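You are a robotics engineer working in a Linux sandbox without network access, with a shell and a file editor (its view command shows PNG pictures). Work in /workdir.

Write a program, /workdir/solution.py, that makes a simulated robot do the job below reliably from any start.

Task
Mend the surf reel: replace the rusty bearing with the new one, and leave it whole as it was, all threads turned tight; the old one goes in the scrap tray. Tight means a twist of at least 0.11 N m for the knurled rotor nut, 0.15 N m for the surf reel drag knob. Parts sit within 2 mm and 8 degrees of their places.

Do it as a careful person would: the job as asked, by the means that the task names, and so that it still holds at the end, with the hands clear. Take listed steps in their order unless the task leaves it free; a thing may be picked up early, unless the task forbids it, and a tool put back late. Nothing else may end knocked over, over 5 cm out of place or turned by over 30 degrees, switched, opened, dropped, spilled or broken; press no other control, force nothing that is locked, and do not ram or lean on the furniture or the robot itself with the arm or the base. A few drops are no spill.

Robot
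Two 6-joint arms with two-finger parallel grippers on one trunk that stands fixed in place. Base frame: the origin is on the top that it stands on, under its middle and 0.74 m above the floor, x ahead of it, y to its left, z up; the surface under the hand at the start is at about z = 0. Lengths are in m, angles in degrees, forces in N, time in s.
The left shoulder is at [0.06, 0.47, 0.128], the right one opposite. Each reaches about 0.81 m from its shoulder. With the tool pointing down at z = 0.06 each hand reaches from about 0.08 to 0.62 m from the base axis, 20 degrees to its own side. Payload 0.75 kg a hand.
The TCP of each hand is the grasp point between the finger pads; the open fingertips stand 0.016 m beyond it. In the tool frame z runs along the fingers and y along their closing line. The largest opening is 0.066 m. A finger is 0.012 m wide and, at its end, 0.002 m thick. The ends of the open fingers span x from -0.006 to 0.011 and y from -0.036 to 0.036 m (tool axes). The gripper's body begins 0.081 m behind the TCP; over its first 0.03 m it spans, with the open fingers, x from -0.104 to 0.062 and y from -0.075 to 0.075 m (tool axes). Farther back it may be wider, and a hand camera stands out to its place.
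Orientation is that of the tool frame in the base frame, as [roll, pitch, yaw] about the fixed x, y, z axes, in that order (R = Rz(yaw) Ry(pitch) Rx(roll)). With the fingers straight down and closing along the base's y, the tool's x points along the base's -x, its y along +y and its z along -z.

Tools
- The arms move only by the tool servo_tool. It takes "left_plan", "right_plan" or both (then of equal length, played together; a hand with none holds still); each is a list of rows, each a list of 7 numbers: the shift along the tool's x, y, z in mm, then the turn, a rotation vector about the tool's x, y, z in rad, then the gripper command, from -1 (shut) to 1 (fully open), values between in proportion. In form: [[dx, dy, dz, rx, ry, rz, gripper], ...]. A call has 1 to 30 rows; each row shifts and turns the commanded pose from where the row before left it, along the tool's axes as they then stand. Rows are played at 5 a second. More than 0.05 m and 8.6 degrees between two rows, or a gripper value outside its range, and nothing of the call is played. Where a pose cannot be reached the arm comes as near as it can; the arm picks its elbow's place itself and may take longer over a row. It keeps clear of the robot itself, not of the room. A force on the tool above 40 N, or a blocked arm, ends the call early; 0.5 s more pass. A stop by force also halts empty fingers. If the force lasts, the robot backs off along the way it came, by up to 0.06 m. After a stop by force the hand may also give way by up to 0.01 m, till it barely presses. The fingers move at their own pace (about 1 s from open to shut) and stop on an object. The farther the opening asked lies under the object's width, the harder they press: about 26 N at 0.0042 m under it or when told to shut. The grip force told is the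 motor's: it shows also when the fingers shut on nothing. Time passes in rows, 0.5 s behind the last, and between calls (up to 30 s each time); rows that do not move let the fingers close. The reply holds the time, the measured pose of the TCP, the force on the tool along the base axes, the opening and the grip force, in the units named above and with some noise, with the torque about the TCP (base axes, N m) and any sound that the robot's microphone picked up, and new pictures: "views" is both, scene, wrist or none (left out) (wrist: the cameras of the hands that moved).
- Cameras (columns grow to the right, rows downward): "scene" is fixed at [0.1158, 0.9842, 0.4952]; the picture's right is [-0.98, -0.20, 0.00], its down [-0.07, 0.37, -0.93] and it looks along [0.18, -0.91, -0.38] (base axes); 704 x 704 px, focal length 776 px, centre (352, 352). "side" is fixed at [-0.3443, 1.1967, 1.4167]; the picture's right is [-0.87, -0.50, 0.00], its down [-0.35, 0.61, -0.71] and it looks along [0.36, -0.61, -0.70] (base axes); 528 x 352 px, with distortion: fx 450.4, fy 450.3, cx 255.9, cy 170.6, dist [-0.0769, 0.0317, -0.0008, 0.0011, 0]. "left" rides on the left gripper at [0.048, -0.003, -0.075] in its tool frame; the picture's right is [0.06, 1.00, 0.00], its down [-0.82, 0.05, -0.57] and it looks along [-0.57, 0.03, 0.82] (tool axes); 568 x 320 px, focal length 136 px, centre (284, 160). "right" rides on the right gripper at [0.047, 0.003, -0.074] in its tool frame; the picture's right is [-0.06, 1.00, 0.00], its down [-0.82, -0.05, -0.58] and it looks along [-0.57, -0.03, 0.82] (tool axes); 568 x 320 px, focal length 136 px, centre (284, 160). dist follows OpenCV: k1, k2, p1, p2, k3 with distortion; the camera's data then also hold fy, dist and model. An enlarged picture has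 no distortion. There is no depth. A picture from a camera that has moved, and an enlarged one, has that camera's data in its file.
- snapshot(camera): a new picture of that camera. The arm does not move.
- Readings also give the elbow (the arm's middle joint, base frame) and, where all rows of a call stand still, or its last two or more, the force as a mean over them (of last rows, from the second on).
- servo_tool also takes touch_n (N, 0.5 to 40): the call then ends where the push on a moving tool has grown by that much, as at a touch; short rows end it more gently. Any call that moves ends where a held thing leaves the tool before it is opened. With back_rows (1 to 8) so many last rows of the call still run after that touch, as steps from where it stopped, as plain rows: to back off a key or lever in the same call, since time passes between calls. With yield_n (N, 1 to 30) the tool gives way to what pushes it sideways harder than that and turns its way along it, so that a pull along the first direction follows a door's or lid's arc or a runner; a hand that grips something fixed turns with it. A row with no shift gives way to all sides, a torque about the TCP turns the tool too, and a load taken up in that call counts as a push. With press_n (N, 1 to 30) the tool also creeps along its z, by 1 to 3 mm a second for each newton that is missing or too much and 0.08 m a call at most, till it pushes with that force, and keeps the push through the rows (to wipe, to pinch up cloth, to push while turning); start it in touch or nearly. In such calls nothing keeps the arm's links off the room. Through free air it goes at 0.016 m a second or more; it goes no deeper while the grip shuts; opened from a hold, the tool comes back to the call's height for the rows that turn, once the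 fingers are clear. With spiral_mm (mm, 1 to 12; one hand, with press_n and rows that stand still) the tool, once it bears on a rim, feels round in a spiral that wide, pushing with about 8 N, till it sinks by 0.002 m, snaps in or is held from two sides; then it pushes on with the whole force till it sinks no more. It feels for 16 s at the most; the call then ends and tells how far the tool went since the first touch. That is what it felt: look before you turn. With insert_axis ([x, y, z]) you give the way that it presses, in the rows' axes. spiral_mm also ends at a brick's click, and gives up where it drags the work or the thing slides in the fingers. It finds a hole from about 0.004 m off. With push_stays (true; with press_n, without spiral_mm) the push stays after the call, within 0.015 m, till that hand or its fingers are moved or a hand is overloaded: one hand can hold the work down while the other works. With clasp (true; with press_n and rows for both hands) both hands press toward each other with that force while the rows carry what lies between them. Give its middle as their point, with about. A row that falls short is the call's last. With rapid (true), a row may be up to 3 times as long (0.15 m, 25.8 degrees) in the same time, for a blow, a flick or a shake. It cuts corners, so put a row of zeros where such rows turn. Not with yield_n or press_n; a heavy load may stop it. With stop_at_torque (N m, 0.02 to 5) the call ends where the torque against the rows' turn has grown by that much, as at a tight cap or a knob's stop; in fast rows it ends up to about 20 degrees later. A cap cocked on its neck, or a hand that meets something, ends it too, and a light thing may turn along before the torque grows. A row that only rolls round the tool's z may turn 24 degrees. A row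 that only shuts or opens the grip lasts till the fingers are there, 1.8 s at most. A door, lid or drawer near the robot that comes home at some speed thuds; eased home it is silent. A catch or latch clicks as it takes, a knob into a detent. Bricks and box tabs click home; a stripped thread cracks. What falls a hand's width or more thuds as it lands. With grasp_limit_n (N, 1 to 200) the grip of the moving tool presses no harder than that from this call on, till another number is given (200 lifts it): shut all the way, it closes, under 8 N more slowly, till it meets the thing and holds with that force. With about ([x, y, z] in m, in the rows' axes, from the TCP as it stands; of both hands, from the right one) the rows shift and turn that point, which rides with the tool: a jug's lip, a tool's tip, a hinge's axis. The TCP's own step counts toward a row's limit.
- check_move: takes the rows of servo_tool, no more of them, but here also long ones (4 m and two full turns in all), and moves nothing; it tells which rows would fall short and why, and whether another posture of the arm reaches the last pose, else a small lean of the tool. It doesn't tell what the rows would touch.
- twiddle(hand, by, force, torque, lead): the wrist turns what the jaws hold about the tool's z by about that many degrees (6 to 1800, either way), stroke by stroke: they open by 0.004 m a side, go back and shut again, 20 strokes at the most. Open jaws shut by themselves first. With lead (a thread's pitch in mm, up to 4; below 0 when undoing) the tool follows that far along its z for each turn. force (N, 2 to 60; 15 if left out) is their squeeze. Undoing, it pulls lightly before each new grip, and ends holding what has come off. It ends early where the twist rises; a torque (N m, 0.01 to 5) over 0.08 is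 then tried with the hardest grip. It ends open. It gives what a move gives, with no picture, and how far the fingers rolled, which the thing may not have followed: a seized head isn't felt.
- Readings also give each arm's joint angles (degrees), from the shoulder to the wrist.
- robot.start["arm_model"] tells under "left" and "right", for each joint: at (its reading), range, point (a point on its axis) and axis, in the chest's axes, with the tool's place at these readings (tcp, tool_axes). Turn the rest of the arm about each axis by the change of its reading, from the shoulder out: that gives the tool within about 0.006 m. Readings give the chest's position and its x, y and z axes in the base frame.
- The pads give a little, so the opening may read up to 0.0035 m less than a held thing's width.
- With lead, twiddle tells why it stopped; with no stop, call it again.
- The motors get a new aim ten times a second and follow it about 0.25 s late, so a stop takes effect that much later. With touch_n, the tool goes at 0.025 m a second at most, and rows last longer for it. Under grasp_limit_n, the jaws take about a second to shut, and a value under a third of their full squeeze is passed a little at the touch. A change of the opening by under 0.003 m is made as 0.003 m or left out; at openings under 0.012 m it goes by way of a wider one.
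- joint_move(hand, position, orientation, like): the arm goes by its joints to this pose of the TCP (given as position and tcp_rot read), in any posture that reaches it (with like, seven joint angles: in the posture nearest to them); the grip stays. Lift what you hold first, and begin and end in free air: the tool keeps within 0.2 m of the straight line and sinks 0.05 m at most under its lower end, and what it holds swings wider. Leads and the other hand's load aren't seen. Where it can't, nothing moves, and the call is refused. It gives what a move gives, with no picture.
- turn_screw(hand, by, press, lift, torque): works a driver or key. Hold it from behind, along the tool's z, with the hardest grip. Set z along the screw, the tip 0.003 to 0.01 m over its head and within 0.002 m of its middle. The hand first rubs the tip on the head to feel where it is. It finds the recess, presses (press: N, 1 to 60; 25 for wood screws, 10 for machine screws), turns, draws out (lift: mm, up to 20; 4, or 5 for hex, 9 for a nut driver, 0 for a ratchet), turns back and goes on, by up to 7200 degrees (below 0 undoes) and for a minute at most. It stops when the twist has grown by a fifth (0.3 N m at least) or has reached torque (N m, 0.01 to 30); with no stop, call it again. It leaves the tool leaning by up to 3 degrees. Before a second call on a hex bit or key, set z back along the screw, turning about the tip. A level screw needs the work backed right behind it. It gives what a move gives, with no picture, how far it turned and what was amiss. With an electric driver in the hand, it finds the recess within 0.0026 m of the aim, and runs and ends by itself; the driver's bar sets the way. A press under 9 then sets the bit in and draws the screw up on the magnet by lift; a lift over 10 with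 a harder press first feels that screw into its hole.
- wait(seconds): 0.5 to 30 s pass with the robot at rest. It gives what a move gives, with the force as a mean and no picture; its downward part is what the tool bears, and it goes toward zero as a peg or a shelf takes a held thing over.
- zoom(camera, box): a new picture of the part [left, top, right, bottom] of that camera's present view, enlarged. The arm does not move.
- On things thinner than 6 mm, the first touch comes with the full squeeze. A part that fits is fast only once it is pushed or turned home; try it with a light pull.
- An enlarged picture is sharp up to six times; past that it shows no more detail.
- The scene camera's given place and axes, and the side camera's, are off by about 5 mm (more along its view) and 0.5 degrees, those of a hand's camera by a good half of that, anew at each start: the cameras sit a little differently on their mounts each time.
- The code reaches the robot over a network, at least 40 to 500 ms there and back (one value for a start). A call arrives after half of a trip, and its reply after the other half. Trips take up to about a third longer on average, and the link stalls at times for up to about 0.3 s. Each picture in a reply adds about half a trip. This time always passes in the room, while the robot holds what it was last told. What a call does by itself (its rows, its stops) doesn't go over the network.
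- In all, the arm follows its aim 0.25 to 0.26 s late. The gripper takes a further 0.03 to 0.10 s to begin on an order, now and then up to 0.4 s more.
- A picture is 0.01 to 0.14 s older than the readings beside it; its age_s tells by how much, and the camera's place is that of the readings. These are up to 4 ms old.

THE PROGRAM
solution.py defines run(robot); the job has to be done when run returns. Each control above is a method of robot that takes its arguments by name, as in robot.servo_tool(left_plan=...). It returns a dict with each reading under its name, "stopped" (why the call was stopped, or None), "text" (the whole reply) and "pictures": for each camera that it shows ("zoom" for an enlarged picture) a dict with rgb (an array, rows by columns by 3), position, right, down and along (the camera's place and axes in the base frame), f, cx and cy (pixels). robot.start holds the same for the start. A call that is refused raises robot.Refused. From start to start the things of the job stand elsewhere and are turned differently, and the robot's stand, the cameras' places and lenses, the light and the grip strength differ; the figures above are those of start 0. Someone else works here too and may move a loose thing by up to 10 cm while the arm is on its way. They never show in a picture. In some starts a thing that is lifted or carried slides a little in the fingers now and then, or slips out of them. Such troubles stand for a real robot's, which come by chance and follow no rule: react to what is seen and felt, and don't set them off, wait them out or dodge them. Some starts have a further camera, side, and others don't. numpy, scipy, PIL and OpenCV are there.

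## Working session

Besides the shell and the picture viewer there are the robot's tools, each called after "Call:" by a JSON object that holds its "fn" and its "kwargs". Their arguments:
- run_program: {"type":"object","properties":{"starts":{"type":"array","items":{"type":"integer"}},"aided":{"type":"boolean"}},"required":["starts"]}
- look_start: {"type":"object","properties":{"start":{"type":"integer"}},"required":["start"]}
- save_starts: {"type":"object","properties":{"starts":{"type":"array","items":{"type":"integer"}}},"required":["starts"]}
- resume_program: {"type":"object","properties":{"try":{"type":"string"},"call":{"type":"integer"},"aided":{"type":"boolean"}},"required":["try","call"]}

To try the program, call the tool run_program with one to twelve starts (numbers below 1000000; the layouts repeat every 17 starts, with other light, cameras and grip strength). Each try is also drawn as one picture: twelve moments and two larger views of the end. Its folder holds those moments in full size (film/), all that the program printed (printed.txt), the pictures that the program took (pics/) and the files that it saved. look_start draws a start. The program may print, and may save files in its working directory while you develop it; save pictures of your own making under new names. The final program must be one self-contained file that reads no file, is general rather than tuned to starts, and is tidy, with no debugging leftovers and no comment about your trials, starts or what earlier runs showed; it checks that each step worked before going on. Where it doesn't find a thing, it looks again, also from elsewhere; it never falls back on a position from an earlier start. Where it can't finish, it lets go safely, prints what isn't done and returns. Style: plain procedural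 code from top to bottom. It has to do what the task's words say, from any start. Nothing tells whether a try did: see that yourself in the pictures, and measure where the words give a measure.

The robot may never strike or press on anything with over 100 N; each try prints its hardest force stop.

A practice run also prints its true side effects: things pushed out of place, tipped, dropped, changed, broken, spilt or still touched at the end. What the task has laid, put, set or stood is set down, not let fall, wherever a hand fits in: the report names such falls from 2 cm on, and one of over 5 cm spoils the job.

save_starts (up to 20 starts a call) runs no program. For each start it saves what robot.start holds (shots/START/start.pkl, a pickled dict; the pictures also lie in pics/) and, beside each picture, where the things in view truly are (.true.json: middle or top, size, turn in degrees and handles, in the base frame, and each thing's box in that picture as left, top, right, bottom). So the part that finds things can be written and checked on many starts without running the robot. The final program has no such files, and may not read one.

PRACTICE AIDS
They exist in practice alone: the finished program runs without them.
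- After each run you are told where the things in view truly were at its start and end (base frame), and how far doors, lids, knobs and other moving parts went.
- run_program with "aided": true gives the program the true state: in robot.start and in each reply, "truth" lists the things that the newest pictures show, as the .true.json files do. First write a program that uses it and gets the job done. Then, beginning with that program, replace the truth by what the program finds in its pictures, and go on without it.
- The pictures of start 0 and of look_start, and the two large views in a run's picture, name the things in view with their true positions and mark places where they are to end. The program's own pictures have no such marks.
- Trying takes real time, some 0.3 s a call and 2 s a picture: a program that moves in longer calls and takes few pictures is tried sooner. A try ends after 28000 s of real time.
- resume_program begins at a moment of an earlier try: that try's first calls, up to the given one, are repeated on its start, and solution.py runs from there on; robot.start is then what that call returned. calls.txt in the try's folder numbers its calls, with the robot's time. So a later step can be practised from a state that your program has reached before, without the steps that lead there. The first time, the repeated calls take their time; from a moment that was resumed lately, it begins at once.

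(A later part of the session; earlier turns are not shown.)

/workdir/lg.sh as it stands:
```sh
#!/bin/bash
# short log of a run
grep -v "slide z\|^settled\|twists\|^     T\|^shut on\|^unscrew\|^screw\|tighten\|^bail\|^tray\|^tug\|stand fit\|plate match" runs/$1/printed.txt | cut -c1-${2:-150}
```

Call:
{"fn": "run_program", "kwargs": {"starts": [3,0], "aided": true}}

```text
start 3: the program crashed; ended at 348 s after 414 calls; force stops 0; side effects: sr knob is still touched; picture: runs/033_start3/film.png
truly, at the start (base frame, m): new bearing middle [0.354, -0.172, 0.005], turned 168.0 degrees; reel rotor middle [0.275, -0.08, 0.114], turned -90.0 degrees; surf reel spool middle [0.29, -0.08, 0.141], turned -90.0 degrees; surf reel drag knob middle [0.29, -0.08, 0.169], turned -90.0 degrees; scrap top [0.29, 0.11, 0.004], turned -90.0 degrees; yellow ferrule cap middle [0.345, 0.66, 0.009], turned 90.0 degrees; winding check middle [0.245, 0.66, 0.005], turned -90.0 degrees; tapered fore grip middle [0.375, 0.73, 0.017], turned -90.0 degrees; red lock nut middle [0.245, 0.73, 0.007], turned 90.0 degrees
truly, at the end (base frame, m): new bearing middle [0.354, -0.172, 0.005], turned 168.0 degrees; reel rotor middle [0.275, -0.08, 0.114], turned -90.0 degrees; surf reel spool middle [0.29, -0.08, 0.141], turned -126.0 degrees; surf reel drag knob middle [0.29, -0.08, 0.169], turned -130.0 degrees; scrap top [0.29, 0.11, 0.004], turned -90.0 degrees; scrap tray middle [0.29, 0.11, 0.012], turned -90.0 degrees; leaflet middle [0.604, 0.115, 0.133], turned -98.0 degrees; yellow ferrule cap middle [0.345, 0.66, 0.009], turned 90.0 degrees; winding check middle [0.245, 0.66, 0.005], turned -90.0 degrees; tapered fore grip middle [0.375, 0.73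, 0.017], turned -90.0 degrees; red lock nut middle [0.245, 0.73, 0.007], turned 90.0 degrees
7, -0.05, -0.02] -0.047 w 0.006 None 
X undo 1491.0 [-0.11, -0.03, -0.02, 0.02] -0.010 w 0.006 -82.0 
X undo 1485.4 [-0.06, -0.07, -0.02, -0.02] -0.037 w 0.006 None 
X undo 1479.4 [-0.06, -0.06, -0.03, -0.04] -0.043 w 0.006 None 
X undo 1473.9 [-0.11, 0.01, -0.05, -0.03] -0.023 w 0.006 -63.0 
X undo 1467.8 [-0.04, -0.05, -0.01, -0.02] -0.027 w 0.006 None 
X undo 1461.6 [-0.06, -0.02, -0.03, -0.02] -0.023 w 0.006 None 
X undo 1455.7 [-0.06, -0.02, -0.03, -0.04] -0.030 w 0.006 -45.0 
NOT settled [-0.6 -0.3 -1.4] [-0.5 -0.1 -0.3]
shut on drag knob t 295.8 p [296.4 -87.9 190.2] tilt [-0.2  0.1] yaw -220.4 F [-3.0, -7.1, 1.3] T [0.04, 0.1, 0.0] w 0.006 33.1  []
X over 1461.0 [0.06, 0.07, 0.04, 0.02] 0.043 w 0.006 None 
X over 1466.8 [0.05, 0.04, 0.03, 0.04] 0.037 w 0.006 None 
X over 1472.6 [0.01, 0.03, 0.05, 0.02] 0.033 w 0.006 -62.0 
X over 1478.3 [0.06, 0.0, 0.03, 0.01] 0.013 w 0.006 None 
X over 1484.3 [0.12, 0.03, 0.01, 0.02] 0.020 w 0.006 None 
X over 1489.4 [0.14, 0.05, 0.03, 0.01] 0.030 w 0.006 -80.0 
X over 1494.7 [0.12, 0.08, 0.0, 0.07] 0.050 w 0.006 None 
X over 1499.9 [0.19, 0.12, 0.08, 0.06] 0.087 w 0.006 None 
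X over 1504.3 [0.25, 0.14, 0.12, 0.06] 0.107 w 0.006 -97.0 
X over 1508.6 [0.36, 0.17, 0.16, 0.11] 0.147 w 0.006 None 
X over 1512.2 [0.43, 0.3, 0.26, 0.21] 0.257 w 0.006 None 
X over 1516.1 [0.47, 0.35, 0.29, 0.26] 0.300 w 0.0062 -113.0 
X over 1520.6 [0.53, 0.33, 0.37, 0.37] 0.357 w 0.0065 None 
X over 1525.1 [0.56, 0.37, 0.35, 0.35] 0.357 w 0.0068 None 
X over 1530.1 [0.56, 0.35, 0.36, 0.34] 0.350 w 0.0073 -125.0 
X over 1534.6 [0.57, 0.4, 0.36, 0.38] 0.380 w 0.0078 None 
Traceback (most recent call last):
  File "solution.py", line 1718, in run
    steps_of(job, part, 6, 45, 'over', 0.7)
    ~~~~~~~~^^^^^^^^^^^^^^^^^^^^^^^^^^^^^^^
  File "solution.py", line 1695, in steps_of
    turn_part(hand, part, step)
    ~~~~~~~~~^^^^^^^^^^^^^^^^^^
  File "solution.py", line 1391, in turn_part
    whole = roll(hand, degrees, sink, **options)
  File "solution.py", line 289, in roll
    return play(hand, [[0, 0, sink / MM / count, 0, 0, np.radians(degrees / count), hand.grip]] * count, **options)
  File "solution.py", line 247, in play
    raise Setback('the %s slipped out' % hand.load.name)
<run_path>.Setback: the drag knob slipped out

start 0: the program crashed; ended at 518 s after 425 calls; force stops 0; side effects: sr knob is still touched; picture: runs/033_start0/film.png
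truly, at the start (base frame, m): new bearing middle [0.229, -0.115, 0.005], turned 141.0 degrees; reel rotor middle [0.225, 0.02, 0.114], turned -90.0 degrees; surf reel spool middle [0.24, 0.02, 0.141], turned -90.0 degrees; surf reel drag knob middle [0.24, 0.02, 0.169], turned -90.0 degrees; scrap top [0.24, 0.21, 0.004], turned -90.0 degrees; scrap tray middle [0.24, 0.21, 0.012], turned -90.0 degrees; leaflet middle [0.529, 0.33, 0.133], turned -96.0 degrees
truly, at the end (base frame, m): new bearing middle [0.229, -0.115, 0.005], turned 141.0 degrees; reel rotor middle [0.225, 0.02, 0.114], turned -90.0 degrees; surf reel spool middle [0.24, 0.02, 0.141], turned -116.0 degrees; surf reel drag knob middle [0.24, 0.02, 0.169], turned -130.0 degrees; scrap top [0.24, 0.21, 0.004], turned -90.0 degrees; scrap tray middle [0.24, 0.21, 0.012], turned -90.0 degrees; leaflet middle [0.529, 0.33, 0.133], turned -96.0 degrees
 -0.080 w 0.0061 None 
X undo 1501.8 [-0.2, -0.06, -0.06, -0.03] -0.050 w 0.0061 None 
X undo 1496.7 [-0.1, -0.04, -0.02, 0.0] -0.020 w 0.0061 -87.0 
X undo 1491.4 [-0.13, -0.02, -0.04, 0.0] -0.020 w 0.0061 None 
X undo 1485.8 [-0.07, -0.04, -0.04, -0.01] -0.030 w 0.0061 None 
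X undo 1479.8 [-0.06, -0.04, -0.01, -0.02] -0.023 w 0.0061 -68.0 
X undo 1474.1 [-0.05, -0.04, -0.04, 0.0] -0.027 w 0.0061 None 
X undo 1468.0 [-0.06, -0.01, -0.04, -0.04] -0.030 w 0.0061 None 
X undo 1462.2 [-0.04, -0.08, -0.03, -0.06] -0.057 w 0.0061 -50.0 
settled 0 [-0.6  0.9  0.9] [-0.2 -0.  -0. ]
shut on drag knob t 447.3 p [247.1  16.7 187.1] tilt [0.3 0.1] yaw -52.2 F [-0.5, 4.0, 0.4] T [-0.18, -0.08, 0.02] w 0.0061 25.8  []
X over 1467.2 [0.04, 0.01, 0.02, 0.03] 0.020 w 0.0061 None 
X over 1472.9 [0.06, 0.02, 0.01, 0.01] 0.013 w 0.0061 None 
X over 1478.8 [0.06, 0.02, 0.01, 0.02] 0.017 w 0.0061 -67.0 
X over 1484.5 [0.06, 0.06, 0.02, 0.01] 0.030 w 0.0061 None 
X over 1490.4 [0.07, 0.03, 0.02, 0.05] 0.033 w 0.0061 None 
X over 1496.1 [0.06, 0.02, 0.04, 0.01] 0.023 w 0.0061 -86.0 
X over 1501.1 [0.15, 0.07, 0.06, 0.07] 0.067 w 0.0061 None 
X over 1505.6 [0.25, 0.11, 0.05, 0.07] 0.077 w 0.0061 None 
X over 1510.0 [0.34, 0.17, 0.13, 0.11] 0.137 w 0.0061 -102.0 
X over 1514.0 [0.37, 0.22, 0.17, 0.1] 0.163 w 0.0063 None 
X over 1517.9 [0.43, 0.26, 0.23, 0.2] 0.230 w 0.0065 None 
X over 1522.0 [0.45, 0.28, 0.27, 0.32] 0.290 w 0.0066 -117.0 
X over 1526.7 [0.47, 0.27, 0.25, 0.27] 0.263 w 0.007 None 
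X over 1530.9 [0.5, 0.33, 0.31, 0.3] 0.313 w 0.0075 None 
X over 1534.8 [0.59, 0.41, 0.32, 0.32] 0.350 w 0.008 -129.0 
Traceback (most recent call last):
  File "solution.py", line 1718, in run
    steps_of(job, part, 6, 45, 'over', 0.7)
    ~~~~~~~~^^^^^^^^^^^^^^^^^^^^^^^^^^^^^^^
  File "solution.py", line 1695, in steps_of
    turn_part(hand, part, step)
    ~~~~~~~~~^^^^^^^^^^^^^^^^^^
  File "solution.py", line 1391, in turn_part
    whole = roll(hand, degrees, sink, **options)
  File "solution.py", line 289, in roll
    return play(hand, [[0, 0, sink / MM / count, 0, 0, np.radians(degrees / count), hand.grip]] * count, **options)
  File "solution.py", line 247, in play
    raise Setback('the %s slipped out' % hand.load.name)
<run_path>.Setback: the drag knob slipped out
```

```bash
cd /workdir && for s in 3 0; do echo; grep "^X\|^offsets\|^stand \|Trying\|^mount" runs/033_start$s/printed.txt | grep -v "^X over\|stand fit" | awk '!/^X/ || ($3>1470 && $3<1540)' | cut -c1-110; done; ./lg.sh 033_start0 | grep -v "^X" | head -40
```

```text
mount right [-0.2 -0.5  0.9] [-0.04 -0.06  0.28] 0.93
offsets right [ 2.03 -0.18  0.91 -5.24 -2.73  1.32]
stand [ 0.2963 -0.0873  0.    ] 4.415067119733089 right [ 1.71 -0.32  1.04 -5.1  -2.54  1.14]
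X undo 1495.7 [-0.15, -0.09, -0.02, -0.04] -0.050 w 0.006 None 
X undo 1490.2 [-0.07, -0.01, -0.04, -0.03] -0.027 w 0.006 None 
X undo 1484.5 [-0.05, -0.01, -0.02, -0.02] -0.017 w 0.006 -75.0 
X undo 1479.1 [-0.04, -0.01, -0.04, -0.03] -0.027 w 0.006 None 
X undo 1473.0 [-0.04, -0.04, -0.04, -0.02] -0.033 w 0.006 None 
X do 1474.1 [0.07, 0.03, 0.04, 0.02] 0.030 w 0.006 None 
X do 1480.1 [0.02, 0.03, 0.01, 0.01] 0.017 w 0.006 None 
X do 1485.5 [0.04, 0.06, 0.08, 0.02] 0.053 w 0.006 -74.0 
X do 1491.0 [0.1, 0.05, 0.05, 0.0] 0.033 w 0.006 None 
X do 1496.3 [0.16, 0.02, 0.02, 0.05] 0.030 w 0.006 None 
X do 1501.1 [0.22, 0.11, 0.06, 0.07] 0.080 w 0.006 -92.0 
X do 1505.8 [0.28, 0.1, 0.08, 0.06] 0.080 w 0.006 None 
X do 1509.9 [0.34, 0.14, 0.16, 0.09] 0.130 w 0.006 None 
X do 1513.4 [0.43, 0.3, 0.15, 0.18] 0.210 w 0.006 -108.0 
X do 1516.6 [0.52, 0.33, 0.33, 0.23] 0.297 w 0.0062 None 
X undo 1513.5 [-0.26, -0.12, -0.11, -0.07] -0.100 w 0.006 None 
X undo 1510.4 [-0.52, -0.29, -0.25, -0.23] -0.257 w 0.0062 None 
X undo 1506.2 [-0.45, -0.27, -0.19, -0.09] -0.183 w 0.006 -101.0 
X undo 1501.5 [-0.31, -0.14, -0.08, -0.07] -0.097 w 0.006 None 
X undo 1496.5 [-0.19, -0.07, -0.05, -0.02] -0.047 w 0.006 None 
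X undo 1491.0 [-0.11, -0.03, -0.02, 0.02] -0.010 w 0.006 -82.0 
X undo 1485.4 [-0.06, -0.07, -0.02, -0.02] -0.037 w 0.006 None 
X undo 1479.4 [-0.06, -0.06, -0.03, -0.04] -0.043 w 0.006 None 
X undo 1473.9 [-0.11, 0.01, -0.05, -0.03] -0.023 w 0.006 -63.0 

mount right [ 5.7  0.6 -7.8] [ 0.18  0.01 -0.01] 0.97
mount left [1.6 2.6 0.5] [-0.05 -0.06 -0.01] 0.83
mount left [1.6 2.6 0.5] [-0.06 -0.04 -0.02] 0.95
offsets right [-1.08 -1.3   1.77  2.01 -0.31 -1.58]
offsets left [-0.03 -0.34  0.33  0.09 -2.17  0.06]
stand [0.2442 0.0188 0.    ] -2.389070782909847 left [ 0.22 -0.93  1.18  0.13 -2.67  0.21]
X undo 1495.6 [-0.15, -0.03, -0.07, -0.05] -0.050 w 0.0061 None 
X undo 1490.5 [-0.1, -0.08, -0.03, -0.04] -0.050 w 0.0061 None 
X undo 1484.9 [-0.09, -0.03, -0.04, -0.01] -0.027 w 0.0061 -74.0 
X undo 1479.0 [-0.06, -0.02, -0.08, -0.01] -0.037 w 0.0061 None 
X undo 1473.2 [-0.07, -0.03, -0.05, 0.0] -0.027 w 0.0061 None 
X do 1472.8 [0.06, 0.03, 0.02, 0.07] 0.040 w 0.0061 None 
X do 1478.8 [0.05, 0.05, 0.01, 0.01] 0.023 w 0.0061 None 
X do 1484.4 [0.05, 0.01, 0.02, 0.04] 0.023 w 0.0061 -73.0 
X do 1489.8 [0.08, 0.06, 0.06, 0.03] 0.050 w 0.0061 None 
X do 1495.3 [0.09, 0.07, 0.02, 0.02] 0.037 w 0.0061 None 
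X do 1500.4 [0.17, 0.05, 0.06, 0.04] 0.050 w 0.0061 -91.0 
X do 1505.4 [0.23, 0.06, 0.08, 0.06] 0.067 w 0.0061 None 
X do 1509.6 [0.27, 0.09, 0.06, 0.1] 0.083 w 0.0061 None 
X do 1513.6 [0.36, 0.19, 0.11, 0.1] 0.133 w 0.0061 -107.0 
X do 1517.7 [0.39, 0.28, 0.19, 0.14] 0.203 w 0.0063 None 
X do 1521.9 [0.39, 0.3, 0.23, 0.21] 0.247 w 0.0065 None 
X undo 1518.7 [-0.18, -0.07, -0.03, -0.04] -0.047 w 0.0061 None 
X undo 1515.0 [-0.45, -0.19, -0.16, -0.12] -0.157 w 0.0063 None 
X undo 1511.2 [-0.35, -0.22, -0.13, -0.08] -0.143 w 0.0061 -106.0 
X undo 1506.5 [-0.32, -0.1, -0.07, -0.07] -0.080 w 0.0061 None 
X undo 1501.8 [-0.2, -0.06, -0.06, -0.03] -0.050 w 0.0061 None 
X undo 1496.7 [-0.1, -0.04, -0.02, 0.0] -0.020 w 0.0061 -87.0 
X undo 1491.4 [-0.13, -0.02, -0.04, 0.0] -0.020 w 0.0061 None 
X undo 1485.8 [-0.07, -0.04, -0.04, -0.01] -0.030 w 0.0061 None 
X undo 1479.8 [-0.06, -0.04, -0.01, -0.02] -0.023 w 0.0061 -68.0 
X undo 1474.1 [-0.05, -0.04, -0.04, 0.0] -0.027 w 0.0061 None 
mount right [ 5.7  0.6 -7.8] [ 0.18  0.01 -0.01] 0.97
reel 2 [0.7  0.06] [0.2525 0.02   0.164 ]
mount left [1.6 2.6 0.5] [-0.05 -0.06 -0.01] 0.83
mount left [1.6 2.6 0.5] [-0.06 -0.04 -0.02] 0.95
offsets right [-1.08 -1.3   1.77  2.01 -0.31 -1.58]
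offsets left [-0.03 -0.34  0.33  0.09 -2.17  0.06]
stand [0.2442 0.0188 0.    ] -2.389070782909847 left [ 0.22 -0.93  1.18  0.13 -2.67  0.21]
no new bearing 10 0.06
no new bearing 11 0.0
no new bearing 12 0.0
no new bearing 13 0.0
no new bearing 14 0.05
measure new bearing 15 like 1.00 share 0.91 [ 224.5 -114.6   -1.4] 0.0
measure drag knob 21 like 0.88 share 0.62 [244.5  19.1 160.9] 0.0
Traceback (most recent call last):
  File "solution.py", line 1718, in run
    steps_of(job, part, 6, 45, 'over', 0.7)
    ~~~~~~~~^^^^^^^^^^^^^^^^^^^^^^^^^^^^^^^
  File "solution.py", line 1695, in steps_of
    turn_part(hand, part, step)
    ~~~~~~~~~^^^^^^^^^^^^^^^^^^
  File "solution.py", line 1391, in turn_part
    whole = roll(hand, degrees, sink, **options)
  File "solution.py", line 289, in roll
    return play(hand, [[0, 0, sink / MM / count, 0, 0, np.radians(degrees / count), hand.grip]] * count, **options)
  File "solution.py", line 247, in play
    raise Setback('the %s slipped out' % hand.load.name)
<run_path>.Setback: the drag knob slipped out
```

```bash
cd /workdir && wc -l src/*.py && cat mk.sh lg.sh ed.py
```

```text
   79 src/a_base.py
  248 src/b_arm.py
  155 src/c_see.py
  102 src/d_stand.py
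   79 src/dev.py
  162 src/e_parts.py
  194 src/f_plan.py
  200 src/g_look.py
  468 src/h_work.py
 1687 total
#!/bin/bash
# usage: mk.sh main.py
cd /workdir; cat src/a_base.py src/dev.py src/[b-y]_*.py $1 > solution.py; python3 -m py_compile solution.py
#!/bin/bash
# short log of a run
grep -v "slide z\|^settled\|twists\|^     T\|^shut on\|^unscrew\|^screw\|tighten\|^bail\|^tray\|^tug\|stand fit\|plate match" runs/$1/printed.txt | cut -c1-${2:-150}
def sub(path,old,new):
    path='/workdir/src/'+path if '/' not in path else path
    s=open(path).read(); assert s.count(old)==1,(path,old,s.count(old)); open(path,'w').write(s.replace(old,new))
def between(path,a,b,new):
    path='/workdir/src/'+path
    s=open(path).read(); i=s.index(a); j=s.index(b,i+1) if b else len(s); open(path,'w').write(s[:i]+new+s[j:])
```

```bash
cd /workdir && cat src/a_base.py src/b_arm.py
```

```text
"""Replace the rusty bearing of the surf reel and put the reel together again."""
import itertools
from types import SimpleNamespace

import cv2
import numpy as np
from scipy.spatial.transform import Rotation

MM = 0.001
UP = np.array([0.0, 0.0, 1.0])


class GiveUp(Exception):
    """The job cannot be finished."""


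class Setback(Exception):
    """A step went wrong and may be tried again."""


# ---------------------------------------------------------------- geometry

def frame(position=(0, 0, 0), rotation=np.eye(3)):
    pose = np.eye(4)
    pose[:3, :3], pose[:3, 3] = rotation, position
    return pose


def turned(vector):
    return cv2.Rodrigues(np.array(vector, float))[0]


def turn_of(rotation):
    return Rotation.from_matrix(rotation).as_rotvec()


def carry(pose, points):
    return np.asarray(points, float) @ pose[:3, :3].T + pose[:3, 3]


def inverse(pose):
    return frame(-pose[:3, :3].T @ pose[:3, 3], pose[:3, :3].T)


def shifted(pose, shift):
    return frame(pose[:3, 3] + shift, pose[:3, :3])


def nudged(pose, step):
    """The pose shifted by step[:3] and turned about its own origin by step[3:]."""
    return frame(pose[:3, 3] + step[:3], turned(step[3:]) @ pose[:3, :3])


def gap(start, goal):
    return np.r_[goal[:3, 3] - start[:3, 3], turn_of(goal[:3, :3] @ start[:3, :3].T)]


def yawed(degrees):
    return turned(np.radians(degrees) * UP)


def downward(yaw):
    """Fingers straight down, the hand's camera looking along the heading yaw."""
    return yawed(yaw) @ np.diag([-1.0, 1.0, -1.0])


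def heading(vector):
    return np.degrees(np.arctan2(vector[1], vector[0]))


def wrapped(degrees, period=360):
    return (degrees + period / 2) % period - period / 2


def circle(count):
    angles = np.linspace(0, 2 * np.pi, count, endpoint=False)
    return np.c_[np.cos(angles), np.sin(angles), np.zeros(count)]


# ---------------------------------------------------------------- arms

JOINTS = [0, 1, 3, 4, 5, 6]
PLAY = np.radians([0.10, 0.70, 0.32, 0.15, 0.22, 0.12])   # half the friction band of each joint
FULL_WIDTH = 66 * MM
TIP, TOUCH = 16 * MM, 17.3 * MM                           # fingertips beyond the TCP, as seen and as felt
WRIST = np.array([0, 0, -0.2])                            # in the tool's frame
REACH = 0.594                                             # of the wrist from the shoulder


def new_hand(robot, name):
    model, chest = robot.start['arm_model'][name], np.array(robot.start['chest position'])
    axes = np.array(model['axis'])[JOINTS]
    hand = SimpleNamespace(
        robot=robot, name=name, grip=1.0, offsets=np.zeros(6), way=np.zeros(6), sag=np.zeros(6), located=False,
        load=None, hold=None,
        zero=np.radians(model['at'])[JOINTS], limits=np.radians(model['range'])[JOINTS],
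        pivots=np.array(model['point'])[JOINTS] + chest, axes=axes / np.linalg.norm(axes, axis=1)[:, None],
        tool=frame(model['tcp'] + chest, Rotation.from_matrix(np.transpose(model['tool_axes'])).as_matrix()))
    hand.sense = np.sign(hand.axes[5] @ hand.tool[:3, 2])
    note(hand, robot.start)
    hand.sent = hand.joints.copy()
    hand.first_picture = robot.start['pictures'][name]
    hand.told_mount = inverse(forward(hand, hand.joints)[0]) @ camera_pose(hand.first_picture)
    hand.mount = hand.told_mount
    return hand


def forward(hand, joints):
    """Tool pose, Jacobian and joint places at these joint angles."""
    pose, pivots, axes = np.eye(4), np.zeros((6, 3)), np.zeros((6, 3))
    for j in range(6):
        pivots[j], axes[j] = carry(pose, hand.pivots[j]), pose[:3, :3] @ hand.axes[j]
        turn = turned(hand.axes[j] * (joints[j] - hand.zero[j]))
        pose = pose @ frame(hand.pivots[j] - turn @ hand.pivots[j], turn)
    pose = pose @ hand.tool
    return pose, np.r_[np.cross(axes, pose[:3, 3] - pivots).T, axes.T], pivots


def solve(hand, goal, joints):
    """Joint angles near the given ones that put the tool at the goal, or None."""
    for _ in range(30):
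        pose, jacobian, _ = forward(hand, joints)
        miss = gap(pose, goal)
        if np.abs(miss).max() < 1e-5:
            return joints
        step = np.linalg.solve(jacobian.T @ jacobian + 1e-7 * np.eye(6), jacobian.T @ miss)
        joints = joints + step * min(1, 0.4 / np.abs(step).max())
    return None


def note(hand, reply):
    """Take over the readings of a reply."""
    read = frame(reply[hand.name + '_position'],
                 Rotation.from_euler('xyz', reply[hand.name + '_tcp_rot'], degrees=True).as_matrix())
    coarse = np.radians(reply[hand.name + '_joint angles'])[JOINTS]
    fine = solve(hand, read, coarse)
    hand.joints = fine if fine is not None and np.abs(fine - coarse).max() < 0.01 else coarse
    hand.width = reply[hand.name + '_grip_width']
    hand.reply = reply


def tool_pose(hand):
    """Where the tool truly is, as far as the pictures have told."""
    return forward(hand, hand.joints + hand.offsets)[0]


def holding(hand):
    return hand.load is not None and abs(hand.width - hand.load.width) < 2.5 * MM


def play(hand, rows, **options):
    """Play rows. False if they ended at the torque asked for; any other stop ends the step that asked for them."""
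    for first in range(0, len(rows), 30):
        plan = [[float(v) for v in row] for row in rows[first:first + 30]]
        try:
            note(hand, hand.robot.servo_tool(**{hand.name + '_plan': plan}, **options))
            trouble = hand.reply['stopped'] or 'short by' in hand.reply['text'] and 'the arm fell short'
        except hand.robot.Refused as refusal:
            trouble = str(refusal)
        if trouble and 'torque grew' in trouble:
            hand.sent = np.r_[hand.sent[:5], hand.joints[5]]
            return False
        if trouble:
            show('STOPPED', hand)  # DEV
            hand.sent, hand.way = hand.joints.copy(), np.zeros(6)
            raise Setback(trouble)
        if hand.load and not holding(hand):
            raise Setback('the %s slipped out' % hand.load.name)
    return True


def still(hand, count=1):
    return [[0] * 6 + [hand.grip]] * count


def command(hand, aims, rest=1, wiggle=0):
    """Send the motors through these joint angles, after each twisting to and fro by the wiggle."""
    rows = []
    for aim in aims:
        step = inverse(forward(hand, hand.sent)[0]) @ forward(hand, aim)[0]
        rows.append([*step[:3, 3] / MM, *turn_of(step[:3, :3]), hand.grip])
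        rows += [[0, 0, 0, 0, 0, np.radians(twist), hand.grip] for twist in (wiggle, -wiggle) if wiggle]
        hand.sent, wiggle = aim, -wiggle
    play(hand, rows + still(hand, rest))


def lead(hand, path):
    """Aims that take the joints through the path, each led by its friction band where it turns round."""
    lag, turning_point, aims = hand.sent - hand.joints, hand.joints.copy(), []
    for joints in path:
        moved = np.abs(joints - turning_point) > np.radians(0.04)
        way = np.where(moved, np.sign(joints - turning_point), hand.way)
        lag += (way - hand.way) * PLAY
        turning_point[moved], hand.way = joints[moved], way
        aims.append(joints + lag)
    return aims


def relax(hand):
    """Stop pushing on whatever the tool touches."""
    hand.way = np.zeros(6)
    command(hand, [hand.joints + hand.sag])


def roll(hand, degrees, sink=0.0, **options):
    """Turn about the tool's own axis, clockwise from above, and advance along it."""
    count = int(np.ceil(abs(degrees) / 23))
    goal = forward(hand, hand.sent)[0] @ frame([0, 0, sink], yawed(degrees))
    hand.sent = solve(hand, goal, hand.sent + np.radians([0, 0, 0, 0, 0, hand.sense * degrees]))
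    return play(hand, [[0, 0, sink / MM / count, 0, 0, np.radians(degrees / count), hand.grip]] * count, **options)


def stretch(hand, pose):
    return np.linalg.norm(carry(pose, WRIST) - hand.pivots[1])


def within_reach(hand, pose):
    """The pose, pointed away from the shoulder as far as the arm needs to get there."""
    axis = yawed(heading(pose[:3, 3] - hand.pivots[1])) @ [0, -1, 0]
    for lean in np.radians(np.arange(0, 45, 0.5)):
        leaned = frame(pose[:3, 3], turned(lean * axis) @ pose[:3, :3])
        if stretch(hand, leaned) <= REACH:
            break
    return leaned


def line_to(hand, goal, stride):
    """Joint path that takes the tool straight to the goal."""
    start, joints = tool_pose(hand), hand.joints + hand.offsets
    way = gap(start, goal)
    end = posture_for(hand, within_reach(hand, goal))
    if end is None:
        raise Setback('the %s hand cannot reach %s' % (hand.name, goal[:3, 3].round(3)))
    turn = wrapped(heading(goal[:3, 1]) - heading(start[:3, 1]))
    turn += 360 * round((np.degrees((end - joints) @ forward(hand, joints)[1][5]) - turn) / 360)
    lean = turn_of(yawed(-turn) @ goal[:3, :3] @ start[:3, :3].T)
    count = int(np.ceil(max(np.linalg.norm(way[:3]) / stride, np.hypot(turn, np.degrees(np.linalg.norm(lean))) / 6.2, 1)))
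    while True:
        poses = [within_reach(hand, frame(start[:3, 3] + share * way[:3],
                                          yawed(share * turn) @ turned(share * lean) @ start[:3, :3]))
                 for share in np.arange(count + 1) / count]
        if max(np.linalg.norm(gap(a, b)[3:]) for a, b in zip(poses, poses[1:])) < np.radians(6.3):
            break
        count += 1
    path = []
    for pose in poses[1:]:
        joints = solve(hand, pose, joints)
        if joints is None:
            raise Setback('the %s hand finds no way to %s' % (hand.name, goal[:3, 3].round(3)))
        path.append(joints - hand.offsets)
    return path


def posture_for(hand, goal):
    """The elbow-up joint angles for the goal, or None."""
    swing = heading(carry(goal, WRIST) - hand.pivots[1])
    turn = wrapped(swing - heading(goal[:3, 1]) + 90)
    return solve(hand, goal, np.radians([hand.axes[0, 2] * swing, 10, 70, 0, 100, hand.sense * turn]))


def move(hand, goal, stride=0.035, rest=1):
    command(hand, lead(hand, line_to(hand, goal, stride)), rest)


def settle(hand, goal, across=0.5 * MM, height=1.5 * MM, tilt=0.8, tries=8):
    """Close in on a nearby goal; the sticky wrist is left alone while the tilt is good enough."""
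    goal = within_reach(hand, goal)
    for attempt in range(tries + 1):
        pose, jacobian, _ = forward(hand, hand.joints + hand.offsets)
        miss = gap(pose, goal)
        askew = np.degrees(np.linalg.norm(miss[3:5])) > tilt or np.degrees(abs(miss[5])) > 1.5
        level = abs(miss[2]) < height
        if np.linalg.norm(miss[:2]) < across and level and not askew:
            hand.sag = hand.sent - hand.joints - hand.way * PLAY
            log('settled', attempt, (miss[:3] / MM).round(1), np.degrees(miss[3:]).round(1))  # DEV
            return True
        if attempt == tries:
            break
        step = np.zeros(6)
        if askew:
            step = np.linalg.solve(jacobian, miss)
        else:
            weight = np.array([1, 1, 0.15 if level else 1])
            lever = jacobian[:3, :3] * weight[:, None]
            step[:3] = np.linalg.solve(lever.T @ lever + np.diag([1e-5, 2e-3 if level else 1e-4, 1e-4]),
                                       lever.T @ (miss[:3] * weight))
        step *= min(1, np.radians(2.5) / np.abs(step).max())
        command(hand, lead(hand, [hand.joints + step]))
    log('NOT settled', (miss[:3] / MM).round(1), np.degrees(miss[3:]).round(1))  # DEV
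    return False


def slide(hand, goal, stride=1.5 * MM, push=5.0, lag=4.5 * MM, wiggle=0):
    """Go to the goal in short steps. False where something holds the tool back."""
    path = line_to(hand, goal, stride)
    aims = lead(hand, path)
    places = [forward(hand, joints)[0][:3, 3] for joints in [hand.joints] + path]
    way, behind = (places[-1] - places[0]) / np.linalg.norm(places[-1] - places[0]), 0.0
    for first in range(0, len(path), 2):
        command(hand, aims[first:first + 2], 1, wiggle)
        before, behind = behind, (places[min(first + 2, len(path))] - forward(hand, hand.joints)[0][:3, 3]) @ way
        force = -way @ hand.reply[hand.name + '_wrist_force']
        log('   slide z %.1f behind %.1f force %.1f' % (tool_pose(hand)[2, 3] / MM, behind / MM, force), (gap(goal, tool_pose(hand))[:2] / MM).round(1), np.degrees(tool_pose(hand)[:2, 2]).round(1))  # DEV
        if behind > lag or force > push * (1 if behind - before > stride / 2 else 1.8):
            return False
    return True


def dip(hand, depth):
    """Lower the tool by the shoulder alone, so that no other joint slips and takes it aside."""
    joints = hand.joints + hand.offsets
    slide(hand, forward(hand, joints - np.eye(6)[1] * depth / forward(hand, joints)[1][2, 1])[0], 1.2 * MM)


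def set_width(hand, width):
    hand.grip = float(np.clip(2 * width / FULL_WIDTH - 1, -1, 1))
    play(hand, still(hand))


def tool_yaw(hand):
    return heading(tool_pose(hand)[:3, 1]) - 90


def wrist_angle(hand):
    return hand.sense * np.degrees(hand.joints[5])
```

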